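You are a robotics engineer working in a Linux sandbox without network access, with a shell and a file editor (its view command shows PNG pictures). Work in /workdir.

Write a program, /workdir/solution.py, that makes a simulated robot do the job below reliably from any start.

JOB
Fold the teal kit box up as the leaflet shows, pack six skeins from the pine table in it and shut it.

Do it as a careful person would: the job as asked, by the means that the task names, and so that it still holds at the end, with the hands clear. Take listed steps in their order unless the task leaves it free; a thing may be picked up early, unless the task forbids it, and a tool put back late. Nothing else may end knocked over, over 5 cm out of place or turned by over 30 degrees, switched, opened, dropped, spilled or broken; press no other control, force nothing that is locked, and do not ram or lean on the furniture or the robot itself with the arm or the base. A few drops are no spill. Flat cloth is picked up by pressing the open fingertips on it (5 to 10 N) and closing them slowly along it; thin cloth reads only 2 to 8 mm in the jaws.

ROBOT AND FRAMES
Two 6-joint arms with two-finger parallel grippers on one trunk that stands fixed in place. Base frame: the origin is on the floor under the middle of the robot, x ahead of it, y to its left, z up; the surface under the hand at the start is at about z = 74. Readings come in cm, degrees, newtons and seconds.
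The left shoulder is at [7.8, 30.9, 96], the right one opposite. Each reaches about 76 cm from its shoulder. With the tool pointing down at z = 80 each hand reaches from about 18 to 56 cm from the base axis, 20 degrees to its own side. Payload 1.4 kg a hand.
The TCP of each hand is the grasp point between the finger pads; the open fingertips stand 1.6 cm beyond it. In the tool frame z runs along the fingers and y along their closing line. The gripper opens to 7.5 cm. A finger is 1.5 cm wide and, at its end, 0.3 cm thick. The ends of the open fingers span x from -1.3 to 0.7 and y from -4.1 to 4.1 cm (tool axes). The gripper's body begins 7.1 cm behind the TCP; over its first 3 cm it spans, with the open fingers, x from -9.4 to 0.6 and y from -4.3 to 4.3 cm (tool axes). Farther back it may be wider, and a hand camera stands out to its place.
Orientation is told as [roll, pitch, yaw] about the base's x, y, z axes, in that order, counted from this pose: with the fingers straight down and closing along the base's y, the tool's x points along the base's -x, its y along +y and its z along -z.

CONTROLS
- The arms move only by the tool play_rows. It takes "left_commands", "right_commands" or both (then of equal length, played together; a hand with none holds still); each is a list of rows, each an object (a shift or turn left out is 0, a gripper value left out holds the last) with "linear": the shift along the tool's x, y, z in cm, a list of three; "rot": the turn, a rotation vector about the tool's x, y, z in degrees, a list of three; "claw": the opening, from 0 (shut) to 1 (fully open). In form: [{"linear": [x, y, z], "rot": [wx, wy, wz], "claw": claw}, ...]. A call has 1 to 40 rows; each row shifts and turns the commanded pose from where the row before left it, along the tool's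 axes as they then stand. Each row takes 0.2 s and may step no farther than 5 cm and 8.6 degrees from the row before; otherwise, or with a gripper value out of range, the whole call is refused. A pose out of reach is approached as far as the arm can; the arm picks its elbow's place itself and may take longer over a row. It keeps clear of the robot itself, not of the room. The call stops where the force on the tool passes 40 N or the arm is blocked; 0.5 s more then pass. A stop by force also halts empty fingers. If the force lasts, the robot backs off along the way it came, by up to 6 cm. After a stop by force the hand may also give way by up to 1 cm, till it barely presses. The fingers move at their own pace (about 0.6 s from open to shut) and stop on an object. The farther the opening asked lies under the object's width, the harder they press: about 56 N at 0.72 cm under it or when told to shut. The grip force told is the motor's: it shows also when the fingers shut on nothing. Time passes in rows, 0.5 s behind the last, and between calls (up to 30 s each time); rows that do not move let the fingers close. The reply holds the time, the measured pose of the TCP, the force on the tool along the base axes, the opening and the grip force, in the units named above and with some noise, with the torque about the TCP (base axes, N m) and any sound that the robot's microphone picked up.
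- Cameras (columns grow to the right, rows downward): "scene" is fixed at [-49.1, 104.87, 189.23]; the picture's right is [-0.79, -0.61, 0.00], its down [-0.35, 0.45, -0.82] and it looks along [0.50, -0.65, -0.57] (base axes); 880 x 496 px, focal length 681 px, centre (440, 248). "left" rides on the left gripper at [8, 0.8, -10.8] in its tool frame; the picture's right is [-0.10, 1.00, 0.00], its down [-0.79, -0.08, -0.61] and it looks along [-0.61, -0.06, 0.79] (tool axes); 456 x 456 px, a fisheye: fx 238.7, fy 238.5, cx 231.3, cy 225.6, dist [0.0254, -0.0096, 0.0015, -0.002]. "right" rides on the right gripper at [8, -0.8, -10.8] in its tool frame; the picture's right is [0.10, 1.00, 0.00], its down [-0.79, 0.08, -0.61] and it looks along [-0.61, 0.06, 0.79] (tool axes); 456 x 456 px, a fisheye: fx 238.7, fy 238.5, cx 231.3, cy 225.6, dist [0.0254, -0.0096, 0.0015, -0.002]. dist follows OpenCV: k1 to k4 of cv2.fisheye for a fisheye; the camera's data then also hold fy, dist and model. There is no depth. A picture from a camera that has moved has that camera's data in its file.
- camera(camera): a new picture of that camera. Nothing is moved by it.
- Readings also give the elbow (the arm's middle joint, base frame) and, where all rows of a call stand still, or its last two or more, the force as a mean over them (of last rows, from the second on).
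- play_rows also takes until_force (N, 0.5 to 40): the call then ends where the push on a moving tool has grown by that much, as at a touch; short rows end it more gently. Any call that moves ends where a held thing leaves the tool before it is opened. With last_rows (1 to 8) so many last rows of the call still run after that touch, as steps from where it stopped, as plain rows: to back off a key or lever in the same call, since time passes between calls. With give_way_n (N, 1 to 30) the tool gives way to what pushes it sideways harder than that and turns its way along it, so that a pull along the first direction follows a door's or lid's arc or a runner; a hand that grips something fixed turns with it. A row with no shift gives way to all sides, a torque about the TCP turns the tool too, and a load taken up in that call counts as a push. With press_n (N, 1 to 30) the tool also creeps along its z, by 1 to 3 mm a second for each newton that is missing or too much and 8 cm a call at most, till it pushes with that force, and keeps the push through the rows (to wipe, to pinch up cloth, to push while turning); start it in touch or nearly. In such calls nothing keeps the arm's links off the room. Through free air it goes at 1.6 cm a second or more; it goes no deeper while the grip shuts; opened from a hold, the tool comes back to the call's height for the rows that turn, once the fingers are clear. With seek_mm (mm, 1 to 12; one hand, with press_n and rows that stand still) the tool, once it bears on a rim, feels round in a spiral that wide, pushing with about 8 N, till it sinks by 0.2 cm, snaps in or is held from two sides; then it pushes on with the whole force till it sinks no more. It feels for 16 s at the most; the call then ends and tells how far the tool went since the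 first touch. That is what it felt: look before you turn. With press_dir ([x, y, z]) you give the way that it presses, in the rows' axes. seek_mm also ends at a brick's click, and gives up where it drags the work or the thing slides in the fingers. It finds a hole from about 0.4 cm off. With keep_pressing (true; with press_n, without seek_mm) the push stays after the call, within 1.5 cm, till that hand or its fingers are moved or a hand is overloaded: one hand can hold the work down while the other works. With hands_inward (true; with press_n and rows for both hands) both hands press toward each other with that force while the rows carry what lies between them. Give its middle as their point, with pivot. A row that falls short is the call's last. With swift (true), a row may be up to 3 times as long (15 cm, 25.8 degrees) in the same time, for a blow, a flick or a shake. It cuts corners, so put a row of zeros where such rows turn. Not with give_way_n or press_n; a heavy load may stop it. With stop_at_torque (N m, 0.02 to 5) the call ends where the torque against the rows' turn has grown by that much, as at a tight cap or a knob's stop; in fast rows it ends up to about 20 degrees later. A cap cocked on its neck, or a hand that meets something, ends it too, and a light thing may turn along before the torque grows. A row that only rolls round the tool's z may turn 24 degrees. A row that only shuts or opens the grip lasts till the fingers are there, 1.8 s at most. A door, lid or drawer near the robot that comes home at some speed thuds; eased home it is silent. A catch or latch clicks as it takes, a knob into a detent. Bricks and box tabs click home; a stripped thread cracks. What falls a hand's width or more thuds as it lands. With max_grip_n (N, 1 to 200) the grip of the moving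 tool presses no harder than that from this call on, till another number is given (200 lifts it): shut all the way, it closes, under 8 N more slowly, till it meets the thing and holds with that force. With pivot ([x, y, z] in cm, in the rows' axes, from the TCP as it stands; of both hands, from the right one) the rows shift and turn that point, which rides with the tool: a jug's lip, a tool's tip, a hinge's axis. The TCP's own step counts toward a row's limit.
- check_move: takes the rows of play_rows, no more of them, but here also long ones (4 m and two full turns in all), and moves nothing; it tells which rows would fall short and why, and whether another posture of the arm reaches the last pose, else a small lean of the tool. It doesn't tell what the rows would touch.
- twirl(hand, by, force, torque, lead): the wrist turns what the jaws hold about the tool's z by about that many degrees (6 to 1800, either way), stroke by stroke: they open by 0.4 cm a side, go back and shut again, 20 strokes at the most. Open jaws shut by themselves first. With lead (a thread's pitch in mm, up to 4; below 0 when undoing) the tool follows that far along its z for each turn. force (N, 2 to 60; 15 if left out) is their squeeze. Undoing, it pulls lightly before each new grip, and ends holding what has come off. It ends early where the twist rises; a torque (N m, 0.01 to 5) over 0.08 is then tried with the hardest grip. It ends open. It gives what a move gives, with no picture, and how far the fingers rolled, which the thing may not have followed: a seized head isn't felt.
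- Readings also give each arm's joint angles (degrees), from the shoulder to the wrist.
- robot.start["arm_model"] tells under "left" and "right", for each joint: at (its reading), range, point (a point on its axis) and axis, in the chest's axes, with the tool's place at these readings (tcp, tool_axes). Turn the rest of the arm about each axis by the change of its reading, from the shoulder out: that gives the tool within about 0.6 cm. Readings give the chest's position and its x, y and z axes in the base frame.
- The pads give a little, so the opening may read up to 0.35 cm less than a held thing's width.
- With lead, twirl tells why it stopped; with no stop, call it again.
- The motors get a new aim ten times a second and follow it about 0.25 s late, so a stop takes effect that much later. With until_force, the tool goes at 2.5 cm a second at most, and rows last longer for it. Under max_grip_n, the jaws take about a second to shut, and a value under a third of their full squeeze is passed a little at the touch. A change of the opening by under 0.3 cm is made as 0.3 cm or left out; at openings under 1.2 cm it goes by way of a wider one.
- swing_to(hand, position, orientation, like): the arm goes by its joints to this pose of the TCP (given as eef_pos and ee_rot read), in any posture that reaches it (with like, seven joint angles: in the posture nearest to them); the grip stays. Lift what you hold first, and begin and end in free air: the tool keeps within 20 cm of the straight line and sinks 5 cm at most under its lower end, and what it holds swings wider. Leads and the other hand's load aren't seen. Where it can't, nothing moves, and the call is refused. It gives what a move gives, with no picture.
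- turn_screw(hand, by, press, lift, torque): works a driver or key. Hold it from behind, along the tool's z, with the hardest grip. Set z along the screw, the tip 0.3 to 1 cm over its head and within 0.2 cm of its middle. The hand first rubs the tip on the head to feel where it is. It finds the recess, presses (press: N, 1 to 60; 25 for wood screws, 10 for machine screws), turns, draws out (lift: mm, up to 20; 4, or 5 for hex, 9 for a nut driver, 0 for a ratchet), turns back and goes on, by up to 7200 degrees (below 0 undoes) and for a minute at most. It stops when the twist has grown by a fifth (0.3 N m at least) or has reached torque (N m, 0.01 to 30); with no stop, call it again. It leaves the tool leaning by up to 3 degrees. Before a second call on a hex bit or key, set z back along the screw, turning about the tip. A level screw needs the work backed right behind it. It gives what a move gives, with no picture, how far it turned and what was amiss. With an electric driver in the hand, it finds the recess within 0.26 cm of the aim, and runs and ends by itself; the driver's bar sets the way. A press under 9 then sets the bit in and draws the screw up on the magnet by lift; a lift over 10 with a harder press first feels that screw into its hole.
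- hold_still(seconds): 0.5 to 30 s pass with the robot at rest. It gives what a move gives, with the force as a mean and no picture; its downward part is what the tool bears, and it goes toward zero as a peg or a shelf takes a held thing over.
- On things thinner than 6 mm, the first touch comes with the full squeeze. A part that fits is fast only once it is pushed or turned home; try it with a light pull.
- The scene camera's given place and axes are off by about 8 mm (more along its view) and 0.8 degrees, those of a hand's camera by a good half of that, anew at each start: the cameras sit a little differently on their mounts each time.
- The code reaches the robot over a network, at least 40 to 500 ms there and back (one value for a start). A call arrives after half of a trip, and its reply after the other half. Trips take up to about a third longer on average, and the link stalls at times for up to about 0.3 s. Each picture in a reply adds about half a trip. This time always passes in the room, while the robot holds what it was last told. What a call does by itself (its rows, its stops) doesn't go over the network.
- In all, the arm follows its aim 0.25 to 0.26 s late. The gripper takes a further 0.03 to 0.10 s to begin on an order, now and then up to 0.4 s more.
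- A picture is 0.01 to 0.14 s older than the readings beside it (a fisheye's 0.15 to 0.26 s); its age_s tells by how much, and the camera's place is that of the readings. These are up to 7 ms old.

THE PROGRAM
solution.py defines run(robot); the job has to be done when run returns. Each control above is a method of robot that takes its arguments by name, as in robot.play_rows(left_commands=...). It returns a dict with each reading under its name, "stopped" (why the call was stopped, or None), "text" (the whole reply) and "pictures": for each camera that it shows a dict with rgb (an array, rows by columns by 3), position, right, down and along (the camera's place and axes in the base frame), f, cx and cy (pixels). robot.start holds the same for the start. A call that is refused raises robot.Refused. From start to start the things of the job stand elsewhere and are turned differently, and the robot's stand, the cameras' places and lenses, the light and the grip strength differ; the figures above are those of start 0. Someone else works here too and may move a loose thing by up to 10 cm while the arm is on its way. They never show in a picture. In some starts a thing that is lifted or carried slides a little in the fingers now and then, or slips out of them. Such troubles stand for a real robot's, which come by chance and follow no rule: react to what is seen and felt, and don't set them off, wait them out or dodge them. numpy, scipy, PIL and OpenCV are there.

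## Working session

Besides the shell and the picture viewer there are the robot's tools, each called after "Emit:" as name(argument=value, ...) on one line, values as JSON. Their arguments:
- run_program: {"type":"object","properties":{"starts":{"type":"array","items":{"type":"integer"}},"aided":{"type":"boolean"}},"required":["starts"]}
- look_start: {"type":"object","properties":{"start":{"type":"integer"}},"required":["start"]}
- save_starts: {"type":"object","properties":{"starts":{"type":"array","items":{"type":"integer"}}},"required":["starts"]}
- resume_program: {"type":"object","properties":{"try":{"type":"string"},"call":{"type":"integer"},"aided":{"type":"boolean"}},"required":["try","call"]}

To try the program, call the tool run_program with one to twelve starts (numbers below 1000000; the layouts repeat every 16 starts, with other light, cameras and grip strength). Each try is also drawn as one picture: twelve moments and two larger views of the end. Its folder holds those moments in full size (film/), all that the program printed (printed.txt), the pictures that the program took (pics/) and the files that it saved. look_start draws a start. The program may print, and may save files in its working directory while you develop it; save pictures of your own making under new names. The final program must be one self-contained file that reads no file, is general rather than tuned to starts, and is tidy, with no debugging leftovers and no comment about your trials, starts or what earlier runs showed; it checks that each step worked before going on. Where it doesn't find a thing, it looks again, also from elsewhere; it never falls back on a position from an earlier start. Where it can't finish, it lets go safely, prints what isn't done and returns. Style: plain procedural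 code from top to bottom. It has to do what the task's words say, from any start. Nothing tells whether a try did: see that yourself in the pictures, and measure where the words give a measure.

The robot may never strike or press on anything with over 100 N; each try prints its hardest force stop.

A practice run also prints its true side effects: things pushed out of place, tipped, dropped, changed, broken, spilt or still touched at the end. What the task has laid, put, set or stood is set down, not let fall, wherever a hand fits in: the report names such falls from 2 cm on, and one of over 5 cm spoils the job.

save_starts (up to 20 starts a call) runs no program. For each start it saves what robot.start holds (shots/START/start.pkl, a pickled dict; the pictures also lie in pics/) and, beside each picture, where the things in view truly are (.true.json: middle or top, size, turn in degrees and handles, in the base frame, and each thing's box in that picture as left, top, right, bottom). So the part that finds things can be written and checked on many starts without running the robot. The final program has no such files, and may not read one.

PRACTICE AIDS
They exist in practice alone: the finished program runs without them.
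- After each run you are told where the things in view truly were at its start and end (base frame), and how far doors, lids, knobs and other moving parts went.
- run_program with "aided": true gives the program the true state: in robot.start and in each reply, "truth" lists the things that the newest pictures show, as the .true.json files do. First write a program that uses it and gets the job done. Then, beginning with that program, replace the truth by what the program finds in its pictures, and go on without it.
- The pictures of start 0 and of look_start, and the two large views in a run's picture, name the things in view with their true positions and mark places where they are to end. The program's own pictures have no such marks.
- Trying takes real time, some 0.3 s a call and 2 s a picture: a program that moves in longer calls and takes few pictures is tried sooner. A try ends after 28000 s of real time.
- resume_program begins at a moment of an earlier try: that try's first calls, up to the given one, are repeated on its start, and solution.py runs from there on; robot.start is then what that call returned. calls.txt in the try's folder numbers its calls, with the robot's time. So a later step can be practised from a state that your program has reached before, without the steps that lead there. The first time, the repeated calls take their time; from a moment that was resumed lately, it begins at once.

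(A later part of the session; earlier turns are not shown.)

```bash
cd /workdir; cat src/e_seeing.py src/f_space.py
```

```text
# ------------------------------------------------------------------ looking

CALIBRATION_VIEWS = [((-1, 6, 20), (-90, 6, 0)), ((5, -3, 18), (-90, 40, 0)), ((9, 2, 16), (-90, 15, -30)), ((-4, 4, 16), (0, 0, -135)),
                     ((2, 0, 10), (-125, 25, 98)), ((0, 3, 14), (-90, 38, 90)), ((0, 12, 16), (-90, 8, 90))]
SKEIN_VIEWS = [((-4, 23, 19), (0, 0, 0)), ((11, 17, 17), (-15, 12, 0)), ((-7, 20, 17), (0, -10, 35)), ((6, 6, 18), (-30, 15, 0))]


def photo(s):
    return S.robot.camera(camera=HAND[s])['pictures'][HAND[s]]


def picture(s):
    """A new picture from a hand that has come to rest, and the true frame of its camera."""
    for _ in range(4):
        view = make_view(photo(s))
        if np.linalg.norm((read_pose(S.reply, s) @ S.lens[s] - view.pose)[:3, 3]) < .15:
            break
        wait(.5)
    return view, true_pose(s) @ S.hand[s].mount @ S.lens[s]


def sound(fit):
    return fit.matched >= 25 and fit.share > .5 and fit.astray < .05 and fit.spread[:2].max() < .35


def find_box(view, camera, doubt, spans, panels=None):
    """Fit the box to a picture, near where it was or else anywhere around; S.box follows if it is found."""
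    for wide in (False, True):
        box = S.box @ search_box(view, inv(S.box) @ camera, S.angles, 18, 48) if wide else S.box
        fit = fit_card(view, inv(box) @ camera, S.angles, doubt, spans, panels=panels)
        if sound(fit):
            S.box = box @ fit.box
            return fit
    return None


def fit_hands(sights):
    """Set the errors of both arms and the box's place from sights of the flat blank; gives how far the worst sight is off."""
    def misses(v):
        rows = []
        for s, error in zip(HAND, v[3:].reshape(2, 15)):
            def pose(q):
                return frame(p=error[6:9]) @ chain(s, q + error[:6])[0]

            for sight in sights[s]:
                E = inv(pose(sight.joints) @ nudge(error[9:])) @ on_table(*v[:3]) @ sight.camera @ inv(S.lens[s])
                rows.append(np.r_[E[:3, 3] / .1, rotvec(E[:3, :3]) / .22])
            ahead = np.array([0, 15, 100, 65, 90, 0])
            rows += [error[:6] / [.6, .6, .8, 2.5, 2, 3], error[9:] / [.4, .4, .4, .25, .25, .25],
                     np.r_[(pose(ahead) - chain(s, ahead)[0])[:3, 3] / .4, error[6:9] / 2]]
        return np.concatenate(rows)

    best = least_squares(misses, np.r_[S.box[:2, 3], heading_of(S.box), np.zeros(30)], max_nfev=8)
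    S.box = on_table(*best.x[:3])
    for s, error in zip(HAND, best.x[3:].reshape(2, 15)):
        S.hand[s].offset, S.hand[s].shift, S.hand[s].mount = error[:6], error[6:9], nudge(error[9:])
        start_afresh(s)
    return np.abs(best.fun).max() * .1


def map_table(sights):
    """Set S.room: how far each point of MAP is from the table's edges and from what stands on it, skeins apart."""
    votes = np.zeros(MAP.shape[:2])
    for sight in sights:
        bare = cv2.morphologyEx(np.uint8(sight.view.wood | sight.view.card | sight.view.red), cv2.MORPH_CLOSE, np.ones((5, 5)))
        votes += lookup(bare, pixels(sight.view, S.box @ sight.camera, MAP))
    free = cv2.morphologyEx((votes >= np.maximum(1, .35 * cv2.dilate(votes, np.ones((13, 13))))).astype(np.uint8), cv2.MORPH_OPEN, np.ones((9, 9)))
    parts = label(free)[0]
    S.room = distance_transform_edt(binary_fill_holes(parts == np.bincount(parts[free > 0]).argmax())) * MAP_STEP


def calibrate():
    """Look at the flat blank from several sides, to learn where it lies and how far off the arms' readings are."""
    for _ in range(3):
        sights = {s: [] for s in HAND}
        for s in HAND:
            for point, turn in CALIBRATION_VIEWS:
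                travel(s, waypoint(s, stance(*turn), point, OPEN, axes=MIDDLE))
                view, camera = picture(s)
                fit = find_box(view, camera, (.01, .01, 2, 4), (30, 20, 12, 8, 5, 3, 2.5, 2.5))
                if fit:
                    sights[s].append(SimpleNamespace(view=view, camera=fit.camera, joints=true_joints(s) - S.hand[s].offset))
            home(s)
        if min(map(len, sights.values())) >= 5 and fit_hands(sights) < .8:
            return map_table(sights[1] + sights[-1])
    raise GiveUp('the flat box was not found')


def look(s, *free):
    """Bring the box's place and the named creases up to date from a hand's picture; tells whether that worked."""
    view, camera = picture(s)
    loose = [k for crease in free for k in carried_by(crease)]
    if not find_box(view, camera, (1.5, 4, .1, .2), (14, 9, 6, 4, 2.5), [k for k in INDEX.values() if k not in loose]):
        return False
    eye, angles = inv(S.box) @ camera, dict(S.angles)
    for crease in free:
        tries = np.arange(-51, 130, 3.)
        scores = [agreement(view, eye, {**angles, crease: a}) - abs(a - angles.get(crease, 0)) / 60 for a in tries]
        angles[crease] = tries[np.argmax(scores)]
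    fit = fit_card(view, eye, angles, (.3, 1, .1, .2), (4, 3, 2.5), free)
    if not sound(fit) or any(unsure > 3 for unsure in fit.unsure.values()):
        return False
    S.box, S.angles = S.box @ fit.box, fit.angles
    return True


BOX_VIEWS = [((0, 8, 18), (-90, 6, 0)), ((-4, 10, 18), (-90, 5, 55)), ((4, 10, 17), (-90, 12, -25)), ((-6, 2, 17), (0, 0, 0))]


def inspect(s, *free):
    """Look at the box from above with one hand, from one place after another if need be; the other hand has to be away."""
    for point, turn in BOX_VIEWS * 2:
        travel(s, waypoint(s, stance(*turn), point, OPEN, axes=on_table(np.clip(S.box[0, 3], 34, 42), np.clip(S.box[1, 3], -6, 8))))
        if look(s, *free):
            return
    raise GiveUp('the box could not be made out')


def loose_skeins(view, camera):
    """The skeins in a picture that lie on the pine table."""
    return [p for p in skeins_in(view, camera) if on_map(S.room, [p])[0] > .5 and np.linalg.norm(p - camera[:3, 3]) < 55]


def find_skeins(count):
    """The places of `count` skeins on the pine table, the nearest to the robot first."""
    for _ in range(2):
        found = []
        for point, turn in SKEIN_VIEWS:
            for s in HAND:
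                travel(s, waypoint(s, stance(*turn), point, OPEN, axes=MIDDLE))
                found += [p for p in loose_skeins(*picture(s)) if all(np.linalg.norm(p - known) > 3.5 for known in found)]
                home(s)
            if len(found) >= count:
                break
        if len(found) == count:
            return sorted(found, key=lambda p: p[0])
    raise GiveUp(f'{len(found)} skeins were found instead of {count}')


# ------------------------------------------------------------------ trying and trying again

def back_off():
    """Let go gently, take the hands straight up and then aside."""
    for s in HAND:
        start_afresh(s)
        rise(s, 0, min(OPEN, opening(s) + 1.2))
    for s in sorted(HAND, key=lambda s: -S.hand[s].goal.pose[2, 3]):
        rise(s, 17)
        home(s)


def let_go(s, height=10, gap=None):
    rise(s, height, gap)
    home(s)


def work(what, action, check, tries=3):
    """Do a step till its check, which looks at the outcome, finds it done."""
    for _ in range(tries):
        try:
            action()
        except Mishap:
            back_off()
        if check():
            return
    raise GiveUp(what)


# ------------------------------------------------------------------ skeins

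SKEIN_GRIP = 14


def over_skein(s, place, height, gap, lean=None):
    """The waypoint that has the jaws round a skein at `place` if height is 0; a hand that leans far also turns outward."""
    lean = lean_at(s, place) if lean is None else lean
    out, far = (place - S.arm[s].point[0]) * [1, s, 0], np.clip((lean - 20) / 12, 0, 1)
    turn = rot(Z * np.degrees(np.arctan2(out[1], out[0])) * far)
    point = place * [1, s, 1] + turn @ [.35 - .5 * far * height, 0, 1.3 + height]
    return waypoint(s, turn @ stance(0, lean), point, gap, axes=np.eye(4))


def lean_at(s, place):
    """Near the robot the hand stands upright, to keep its camera off the robot's body; far out it leans as much as it must."""
    lean = np.clip(2.5 * (place[0] - 27), -6, 20)
    while lean < 48 and joints_for(s, over_skein(s, place, 0, 0, lean).pose @ inv(TIP))[2] < STRAIGHTEST + 14:
        lean += 2
    return lean


def take_skein(s, place):
    """Pick up the skein that lies at or near this place."""
    for _ in range(3):
        travel(s, over_skein(s, place, 7, OPEN))
        seen = min(loose_skeins(*picture(s)), key=lambda p: np.linalg.norm(p - place), default=None)
        if seen is None or np.linalg.norm(seen - place) > 12:
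            break
        moved, place = np.linalg.norm(seen - place), seen
        if moved < 2:
            go(s, over_skein(s, place, 3, OPEN), over_skein(s, place, 0, OPEN), speed=8)
            settle(s, .3)
            grip(s, 0, SKEIN_GRIP)
            if opening(s) > 2:
                go(s, over_skein(s, place, 3.3, 0), speed=10, carrying=True)
                return place
            break
    raise Mishap('no skein in the jaws')


def release_skein(s, gap):
    if opening(s) < 2:
        raise Mishap('the skein has slipped')
    grip(s, gap)
    rise(s, 9)


# ------------------------------------------------------------------ making room

def working_place():
    """A place straight before the robot where the blank is clear of other things and leaves a strip of table on its left."""
    def drawback(y):
        box = on_table(40, y)
        around = on_map(S.room, apply(box, EDGES.point[EDGES.point[:, 0] > 0])).min()
        strip = on_map(S.room, apply(box, [(x, 24, 0) for x in range(-10, 9, 2)])).min()
        return 3 * max(0, 3 - around) + max(0, 3.2 - strip) + .03 * abs(y)

    return on_table(40, min(np.arange(-5, 7.1, .5), key=drawback))


def first_side():
    """The side wall that is handier to fold where the blank lies."""
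    return min(HAND, key=lambda s: abs(apply(S.box, Y * 15 * s)[0] - 38) + 2 * s)


def hindrance(points, goal):
    """By how much skeins at these points would be in the way of the blank as it goes to its goal, or of the hands there."""
    swept = np.concatenate([apply(blend(S.box, goal, share), EDGES.point[::2]) for share in np.linspace(0, 1, 6)])
    clear = np.linalg.norm(points[:, None, :2] - swept[:, :2], axis=2).min(1)
    x, y, _ = apply(inv(goal), points).T
    lanes = np.interp(x, [-16, -10, 6, 12], [21, 23, 23, 20]) - np.abs(y)
    x, y, _ = apply(inv(S.box), points).T
    first_lane = np.minimum(np.interp(x, [-8, -4, 6, 11], [0, 22.5, 22.5, 0]) - np.abs(y), y * first_side())
    return sum(np.maximum(0, v) for v in (3.6 - clear, lanes, first_lane, 18.5 - np.abs(points[:, 1])))


def parking_spot(s, others, goal):
    """The best free spot on a hand's side for a skein."""
    spots = np.array([(x, s * y, TABLE) for x in np.arange(25, 56, .5) for y in np.arange(16, 38, .5)])
    spacing = np.linalg.norm(spots[:, None] - np.array(others), axis=2).min(1)
    cost = (hindrance(spots, goal) + np.maximum(0, .6 - np.minimum(.6, (np.abs(apply(inv(goal), spots)[:, 1]) - 23)))
            + 3 * np.maximum(0, 3.2 - on_map(S.room, spots)) + np.maximum(0, 2.5 - on_map(S.room, spots + 6 * X))
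            + 3 * np.maximum(0, 6.6 - spacing) + .02 * np.abs(spots[:, 0] - 30) + .01 * np.abs(spots[:, 1]))
    return spots[cost.argmin()]


def make_room(goal):
    """Set aside the skeins that are in the way or hard to reach, the nearest first."""
    def troublesome(place):
        return hindrance(place[None], goal)[0] > .6 or place[0] > 57

    def side_of(place):
        return 1 if apply(inv(S.box), place)[1] > 0 else -1

    def clear():
        for k, place in enumerate(S.skeins):
            if troublesome(place):
                s = side_of(place)
                take_skein(s, place)
                S.skeins[k] = parking_spot(s, S.skeins[:k] + S.skeins[k + 1:], goal)
                go(s, over_skein(s, S.skeins[k], 3.6, 0), carrying=True)
                go(s, over_skein(s, S.skeins[k], -.05, 0), speed=6, carrying=True)
                release_skein(s, OPEN)
                home(s)

    def check():
        S.skeins = find_skeins(6)
        return not any(map(troublesome, S.skeins))

    if not check():
        work('the skeins could not be set aside', clear, check, 4)


def apart(a, b, shift, turn):
    """Whether two places of the box differ by more than this shift or this turn."""
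    return np.linalg.norm((a - b)[:2, 3]) > shift or abs(heading_of(inv(a) @ b)) > turn


def confirm_place(s):
    """Look from where a hand hovers; a box that is no longer where the step was planned for ends the try."""
    planned = S.box
    if look(s) and apart(S.box, planned, 1.3, 4):
        raise Mishap('the box has been moved')
    S.box = planned


def folded(s, crease, rest, least, *also):
    """Look whether a crease, which should rest at the angle `rest`, is beyond `least`; `also` are creases that may have moved."""
    S.angles[crease] = rest
    inspect(s, *sorted((crease, *also), key=INDEX.get))
    home(s)
    return S.angles[crease] > least


def bring(s, slide, goal):
    """Slide the box till it is seen to be at its goal."""
    def check():
        inspect(s)
        home(s)
        return not apart(S.box, goal, 1.2, 3)

    if apart(S.box, goal, 1.2, 3):
        work('the box could not be slid into place', slide, check)


def shift_box(s, goal):
    """Take the box by an upright side wall and slide it to its goal."""
    def at_wall(height, gap, box=None):
        return waypoint(s, stance(0, 10), [1, 9.7, height], gap, axes=box)

    def slide():
        travel(s, at_wall(10, 5))
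        confirm_place(s)
        go(s, at_wall(2.4, 5), speed=10)
        go(s, at_wall(2.4, .8), speed=5)
        grip(s, 0, 25)
        go(s, at_wall(2.4, 0, goal), speed=6)
        S.box = goal
        let_go(s, 10, 3)

    bring(s, slide, goal)
```

```bash
cd /workdir; cat src/g_walls.py src/h_front.py src/i_back.py
```

```text
# ------------------------------------------------------------------ sides and ears

def hold_floor(s, x, y, force, turn=(-90, 30, 90)):
    """Hold the box down with shut fingertips on its floor."""
    def at(z, down=0.):
        return waypoint(s, stance(*turn), [x, y, z], push=-down * Z)

    travel(s, at(11))
    confirm_place(s)
    go(s, at(4))
    go(s, at(1), at(-.1, 3), at(-.1, force), speed=8)


def bend_side(s):
    """Lift a side wall by its edge, get a finger under it and bend it over till it will spring back upright."""
    def tip(y, z, lean=40, push=(0, 0)):
        return waypoint(s, stance(-90, lean, 90), [0, y, z], OPEN, 1, (0, *push))

    def on_wall(angle, radius, inward, onward):
        return tip(9.65 + radius * cosd(angle), radius * sind(angle) - .3, 40,
                   (-inward * cosd(angle) - onward * sind(angle), onward * cosd(angle) - inward * sind(angle)))

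    def at_edge(angle, push):
        return tip(9.35 + 4.7 * cosd(angle), 4.7 * sind(angle) - .42, 8, push)

    now = S.angles.get(('side', s), 0)
    hold_floor(-s, 0, 4, 22)
    if now < 4:
        travel(s, tip(15.5, 9, 8))
        confirm_place(s)
        go(s, tip(15.5, 1.5, 8))
        go(s, tip(15.2, -.4, 8, (0, -2)), at_edge(0, (-2, -2)), at_edge(0, (-9, -1)), speed=5)
        low = fingertip(s)[2]
        go(s, at_edge(5, (-10, 2.5)), at_edge(24, (-10, 2.5)), speed=8)
        for angle in (27, 30):
            if fingertip(s)[2] < low + 1.8:
                go(s, at_edge(angle, (-10, 2.5)), speed=5)
        go(s, at_edge(10, (-4, 1)), tip(15.5, .5, 20))
    elif now < 30:
        travel(s, tip(15.5, 9))
    if now < 30:
        go(s, tip(15.5, 0))
        go(s, tip(15.2, -.4, 40, (0, -1.5)), tip(13.3, -.4, 40, (-4, -1)), speed=5)
        go(s, on_wall(20, 4.3, 4, 3.5), on_wall(35, 4.1, 3, 4), on_wall(50, 3.7, 2, 4), speed=8)
        now = 65
    else:
        travel(s, tip(12.5 + 4.7 * cosd(now), 10))
        go(s, tip(12 + 4.7 * cosd(now), 3.7 * sind(now) - .3))
    go(s, *[on_wall(angle, 3.7, 0, 4) for angle in np.linspace(now, 132, 6)], on_wall(140, 3.7, 0, 8), speed=8)
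    force = 8
    while fingertip(s)[2] > 1.35 and force < 20:
        force += np.clip(5 * (fingertip(s)[2] - 1.3), .8, 3)
        go(s, on_wall(153, 3.7, 0, force), speed=5)
    wait(7)
    go(s, *[on_wall(angle, 3.7, 0, 0) for angle in (140, 120, 70)], tip(13, 9, 20), speed=10)
    let_go(-s)


def fold_side(s):
    work(f'the {HAND[s]} side is not up', lambda: bend_side(s), lambda: folded(s, ('side', s), 91, 84, ('front ear', s), ('back ear', s)), 4)


def at_ear(s, end, angle, gap=0., height=2.5, radius=3.2, finger=0, off=0.):
    """The waypoint with the jaws across an ear, the front one if `end` is -1 and the back one if it is 1."""
    along = np.array([end * cosd(angle), -sind(angle), 0])
    point = [end * 6.55, 9.75, height] + radius * along + off * np.array([end * sind(angle), cosd(angle), 0])
    return waypoint(s, stance(spin=angle - 180 if end < 0 else -angle), point, gap, finger)


def twist_ear(s, end, first):
    """Pinch an ear, turn it in beyond its place and ease it back."""
    go(s, at_ear(s, end, first, .6), speed=5)
    grip(s)
    go(s, *[at_ear(s, end, angle) for angle in np.linspace(first, 151, 11)], speed=8)
    wait(6)
    go(s, *[at_ear(s, end, angle) for angle in np.linspace(151, 89, 5)], speed=8)
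    rise(s, 9, 3)


def bend_front_ear(s):
    """The wrist can't turn all the way with the ear, so one finger first sweeps it part of the way."""
    def outside(angle, gap, height=2.5, off=1.7):
        point = [-6.55 - 4 * cosd(angle) - off * sind(angle), 9.75 - 4 * sind(angle) + off * cosd(angle), height]
        return waypoint(s, stance(spin=-140), point, gap, -1)

    now = S.angles.get(('front ear', s), 0)
    hold_floor(-s, 4.5, 4, 15)
    if now < 30:
        travel(s, outside(now, OPEN, 9))
        go(s, outside(now, OPEN))
        go(s, outside(now / 2, 5, off=.3), outside(20, 3, off=.2), speed=5)
    else:
        now = max(now, 40)
        travel(s, at_ear(s, -1, now, 4, 9))
        go(s, at_ear(s, -1, now, 4))
    twist_ear(s, -1, max(now, 40))
    let_go(-s)


def fold_ear(s, name, bend):
    work(f'the {HAND[s]} {name} is not folded in', lambda: bend(s), lambda: folded(s, (name, s), 89, 85.5))
    S.angles.update({(name, s): 89, ('side', s): 89.5})


# ------------------------------------------------------------------ the front wall

def tip_box(s, end, top, goal):
    """Take the box by a side wall and tip it over its front (-1) or back (1) crease, so that the table folds that wall."""
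    grasp, tilt = ([1.5, 9.8, 1.9], 11) if end < 0 else ([2.5, 9.75, 2.2], -38)

    def at_wall(above, gap, tipped=0.):
        axes = blend(S.box, goal, min(1, tipped / 40)) @ hinge(Y * end * tipped, X * end * 6.9)
        return waypoint(s, stance(tilt=tilt), grasp + Z * above, gap, 0, rot(-Y * end * tipped) @ -Z * min(tipped / 3, 5.5), axes)

    travel(s, at_wall(8, 4))
    confirm_place(s)
    go(s, at_wall(0, 4))
    go(s, at_wall(0, .6), speed=5)
    grip(s)
    route = [at_wall(0, 0, tipped) for tipped in np.linspace(0, top, 9)]
    go(s, *route, speed=8)
    wait(5)
    go(s, *route[::-1], speed=8)
    grip(s, 4)
    let_go(s)


def near_hand():
    return 1 if S.place[1, 3] > 0 else -1


def start_front():
    s = near_hand()
    work('the front wall could not be started', lambda: tip_box(s, -1, 45, frame(p=1.5 * X) @ S.place), lambda: folded(s, 'front', 21, 14))


def at_front(s, x, z, gap, finger, push=(0, 0), tilt=-10):
    """A waypoint with the jaws across the front wall; finger 1 is the inner one."""
    return waypoint(s, stance(0, 0, -90, tilt), [x, 5.5, z], gap, finger, (push[0], 0, push[1]))


def lift_front(s):
    """Raise the front wall, with the rim and the inner wall still in line with it, by the edge of the inner wall."""
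    def at_edge(angle, *push):
        z = 9.85 * sind(angle) - 1.7
        return at_front(s, -6.9 - 9.85 * cosd(angle), z, 3, -1, push, np.interp(z, [2, 6], [0, -10]))

    now = S.angles['front']
    travel(s, at_front(s, -17.4, 9, 3, -1))
    confirm_place(s)
    go(s, at_front(s, -17.4, 9.85 * sind(now) - 1.7, 3, -1, tilt=0))
    go(s, at_edge(now, 0, 0), at_edge(now + 2, 3, 2), speed=5)
    go(s, *[at_edge(angle, 3, np.interp(angle, [35, 80], [3, 0])) for angle in np.linspace(now + 8, 92, 9)], speed=8)
    wait(4)
    go(s, at_edge(70, 0, 0), at_front(s, -14.3, 7, 3, -1))


def roll_front(s):
    """Push the front wall upright, roll the inner wall over it with one finger and squeeze the two together."""
    def rolling(angle, onward, inward, gap):
        push = onward * cosd(angle) - inward * sind(angle), -onward * sind(angle) - inward * cosd(angle)
        return at_front(s, -6.9 + 3.9 * sind(angle) - .3 * cosd(angle), 4.83 + 3.9 * cosd(angle) + .1 * sind(angle), gap, 1, push)

    go(s, at_front(s, -14.3, 10, 3, -1), at_front(s, -14.3, 10, 0, 1), at_front(s, -14.3, 10, 0, 1), at_front(s, -14.3, 6.1, 0, 1))
    go(s, at_front(s, -12.4, 6.6, 0, 1), at_front(s, -10, 8.1, 0, 1, (1.5, 0)), rolling(0, 2.5, 0, 0), speed=8)
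    for step in ((20, 6, 2, 0), (45, 6, 2, 2), (70, 6, 1, 4.3), (90, 6, 0, 4.6)):
        go(s, rolling(*step), speed=6)
    for x, z, gap, down in ((-7.3, 3.6, 4.1, 6), (-7.3, 2.6, 3.8, 6), (-7.25, 1.6, 3.4, 4), (-7.25, 1.3, 2.5, 2)):
        go(s, at_front(s, x, z, gap, -1, (0, -down)), speed=6)
    go(s, at_front(s, -7.1, 1.3, 1.2, -1), speed=3)
    grip(s)
    wait(2)


def press_tabs(s):
    """With the two walls in the jaws, ease the tabs over the floor to their slots and press them in."""
    def at_wall(z, up=0., gap=0.):
        return at_front(s, -6.55, z, gap, 0, (0, up))

    go(s, at_wall(2.2, 4), speed=3)
    wait(1)
    go(s, at_wall(2, -5), at_wall(2, -20), speed=3)
    grip(s, 0, 15)
    go(s, at_wall(1.8, -20), speed=3)
    wait(1)
    go(s, at_wall(1.8), at_wall(1.8, 0, 3), speed=3)
    wait(1)
    let_go(s)


def lock_front():
    def fold():
        hold_floor(-s, 5.5, 3, 24, (-110, 32, 75))
        lift_front(s)
        roll_front(s)
        press_tabs(s)
        let_go(-s)

    def check():
        S.angles.update(front=89.5, rim=80, inner=99)
        inspect(-s, 'front')
        home(-s)
        return S.angles['front'] > 85

    s = -near_hand()
    work('the inner wall is not locked', fold, check, 1)


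# ------------------------------------------------------------------ the back ears and the back wall

def place_at(x):
    """A place this far from the robot, as near its middle as the things beside the flat lid allow."""
    def drawback(y):
        around = on_map(S.room, apply(on_table(x, y), EDGES.point[EDGES.point[:, 0] > 7])).min()
        return 3 * max(0, 2.5 - around) + .1 * abs(y)

    return on_table(x, min(np.arange(-5, 7.1, .5), key=drawback))


def at_front_wall(s, above, gap, down=0., box=None):
    """The waypoint with the jaws across the locked front wall near its end, or this far above."""
    return waypoint(s, stance(-90, 37), [-6.35, 7, 3 + above], gap, 0, -down * Z, box)


def take_front(s):
    travel(s, at_front_wall(s, 7, 4))
    confirm_place(s)
    go(s, at_front_wall(s, 0, 4))
    go(s, at_front_wall(s, 0, 1.2), speed=5)
    grip(s, 0, 25)
    if not .5 < opening(s) < 1.5:
        raise Mishap('the front wall is not in the jaws')


def hold_front(s):
    take_front(s)
    go(s, at_front_wall(s, 0, 0, 4))


def release_front(s):
    go(s, at_front_wall(s, 0, 0), at_front_wall(s, 0, 3.5), at_front_wall(s, 7, 3.5))
    home(s)


def pull_box(goal):
    """Slide the box to its goal by the front wall: along x first, which takes the lid away from what stands behind."""
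    def slide():
        take_front(s)
        corner = on_table(min(goal[0, 3], S.box[0, 3]), S.box[1, 3] if goal[0, 3] < S.box[0, 3] else goal[1, 3])
        go(s, at_front_wall(s, 0, 0, 0, corner), at_front_wall(s, 0, 0, 0, goal), speed=5)
        S.box = goal
        release_front(s)

    s = 1 if S.box[1, 3] + goal[1, 3] < 0 else -1
    bring(s, slide, goal)


def bend_back_ear(s):
    now = S.angles['back ear', s]
    hold_front(-s)
    travel(s, at_ear(s, 1, now, 4.5, 9))
    go(s, at_ear(s, 1, now, 4.5))
    twist_ear(s, 1, now)
    release_front(-s)


def fold_back_ears():
    S.angles.update({(name, s): 90 for s in HAND for name in ('side', 'front ear')})
    S.place = place_at(36.5)
    for s in HAND:
        pull_box(S.place)
        fold_ear(s, 'back ear', bend_back_ear)


def start_back():
    def tip():
        pull_box(S.place)
        tip_box(s, 1, 62, frame(p=-5.5 * X) @ S.place)

    s = near_hand()
    work('the back wall could not be started', tip, lambda: folded(s, 'back', 24, 15))


# ------------------------------------------------------------------ the wings and the flap

def on_panel(s, name, angles, point, way, gap=0.):
    """The waypoint with the jaws across a panel at a point of the flat blank, the fingers lying along the heading `way` in it."""
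    F, along = panel_frames(angles)[INDEX[name]], np.array([cosd(way), sind(way), 0])
    return waypoint(s, F[:3, :3] @ np.array([np.cross(along, Z), -Z, along]).T, apply(F, [*point, CARD / 2]), gap)


def twist_wing(s):
    """Raise the back wall and the lid with a finger behind the wing, then pinch the wing and turn it in."""
    def behind(x, z, push=(0, 0)):
        return waypoint(s, stance(-90, 45), [x, 11.8, z], OPEN, 1, (push[0], 0, push[1]))

    def raising(angle, onward, up):
        return behind(6.9 + 16.2 * cosd(angle), 16.2 * sind(angle) - 2.2, (-onward, up))

    def pinching(back, wing, gap=0., point=(20.7, 12.2)):
        return on_panel(s, ('wing', 1), {'back': back, ('wing', 1): wing}, point, -130, gap)

    now = S.angles['back']
    x = 8.2 + 16.4 * cosd(now)
    travel(s, behind(x, 17))
    go(s, behind(x, 16.2 * sind(now) - 2.2))
    go(s, raising(now, 0, 0), raising(now + 2, 2, 1.5), speed=5)
    go(s, *[raising(angle, 2, np.interp(angle, [35, 75], [2, 0])) for angle in np.linspace(now + 8, 92, 9)], speed=8)
    wait(5)
    go(s, pinching(90, 0, .8), speed=5)
    grip(s)
    if opening(s) < .08:
        raise Mishap('the wing is not in the jaws')
    go(s, *[pinching(np.interp(wing, [0, 50, 90, 120], [90, 75, 75, 85]), wing) for wing in np.linspace(0, 110, 9)], speed=8)
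    wait(5)
    go(s, *[pinching(back, wing) for back, wing in ((78, 95), (72, 80), (68, 63), (55, 63))], speed=8)
    go(s, pinching(55, 63, 2.5), pinching(55, 63, 2.5, (23.5, 16)), speed=8)
    let_go(s, 21)


def nip_wing(s):
    """Raise the lid by its flap with one finger, and squeeze the wing against the lid with the other."""
    def hook(x, y, z, slant, gap=OPEN, lean=0, inward=0):
        """x and y give the straight edge of the finger that is behind the lid."""
        return waypoint(s, stance(0, lean, 90 - slant), [x + .7 * sind(slant), y + .7 * cosd(slant), z], gap, -1, -inward * Y)

    def nip(inside, width, slant, inward=0):
        """The other finger's edge is `inside` the wing's crease, and `width` before the lid."""
        gap = (width + .25) / cosd(slant)
        return hook(7, 9.3 - inside - gap * sind(slant), 13.8, slant, gap, 0, inward)

    x, z = 8.4 + 21.3 * cosd(S.angles['back']), 21.3 * sind(S.angles['back'])
    travel(s, hook(x - 8, 8, z + 7, 55, lean=15))
    go(s, hook(x, 7, z + 2, 55, lean=15), hook(x + .7, 7, z - 2.2, 55, lean=15))
    go(s, hook(17, 7, 14.5, 55, lean=8), hook(12, 7, 14.5, 55), hook(7, 7.4, 13.8, 58), speed=10)
    go(s, nip(-2.6, 2.4, 58), speed=5)
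    for step in ((0, 2.4, 50, 1), (2, 2.4, 40, 2), (4, 2.4, 28, 2), (4.8, 2.3, 18, 2)):
        go(s, nip(*step), speed=5)
    go(s, nip(4.8, 1.4, 8, 1), speed=3)
    wait(5)
    go(s, nip(4, 4.5, 12), nip(1.5, 5.5, 35), hook(7, 7, 13.8, 50), speed=8)
    go(s, hook(12, 7, 14.5, 50), hook(17, 7, 15.5, 50, lean=8), hook(x - 2, 7, z + 3, 50, lean=15), hook(x - 8, 8, z + 7, 50, lean=15), speed=10)
    home(s)


def with_front_held(s, action):
    pull_box(S.place)
    hold_front(-s)
    action(s)
    release_front(-s)


def fold_wing(s):
    work(f'the {HAND[s]} wing could not be started', lambda: with_front_held(s, twist_wing), lambda: folded(s, ('wing', s), 61, 48, 'back'))
    work(f'the {HAND[s]} wing is not folded in', lambda: with_front_held(s, nip_wing), lambda: folded(s, ('wing', s), 92, 87, 'back'))


def fold_left_wing():
    S.place = place_at(32)
    fold_wing(1)


def fold_right_wing():
    fold_wing(-1)


def twist_flap(s):
    """Raise the lid by its flap, pinch the flap and turn it in. It is left springy, for it holds the lid by pressing on the wall."""
    def behind(x, z, lean):
        return waypoint(s, rot(-Y * lean) @ stance(-90, 15), [x, 5.5, z], 5, 1)

    def pinching(back, flap, gap=0., x=26.):
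        return on_panel(s, 'flap', {'back': back, 'flap': flap}, (x, 5.5), -165, gap)

    x, z = 8.4 + 21.3 * cosd(S.angles['back']), 21.3 * sind(S.angles['back'])
    travel(s, behind(x - 6, z + 7, 15))
    go(s, behind(x, z + 2, 15), behind(x + .5, z - 2.2, 15))
    go(s, behind(17, 16, 8), behind(12, 18, 0), behind(7.2, 19.1, 0), speed=10)
    go(s, pinching(90, 0, .8), speed=5)
    grip(s)
    if opening(s) < .08:
        raise Mishap('the flap is not in the jaws')
    go(s, *[pinching(np.interp(flap, [0, 40, 95], [90, 65, 38]), flap) for flap in np.linspace(0, 95, 10)], speed=8)
    wait(5)
    go(s, *[pinching(44, flap) for flap in np.linspace(95, 55, 5)], speed=8)
    go(s, pinching(44, 55, 3), pinching(44, 55, 3, 32), speed=8)
    home(s)


def fold_flap():
    s = near_hand()
    work('the flap is not folded', lambda: with_front_held(s, twist_flap), lambda: folded(s, 'flap', 54, 44, 'back'))
```

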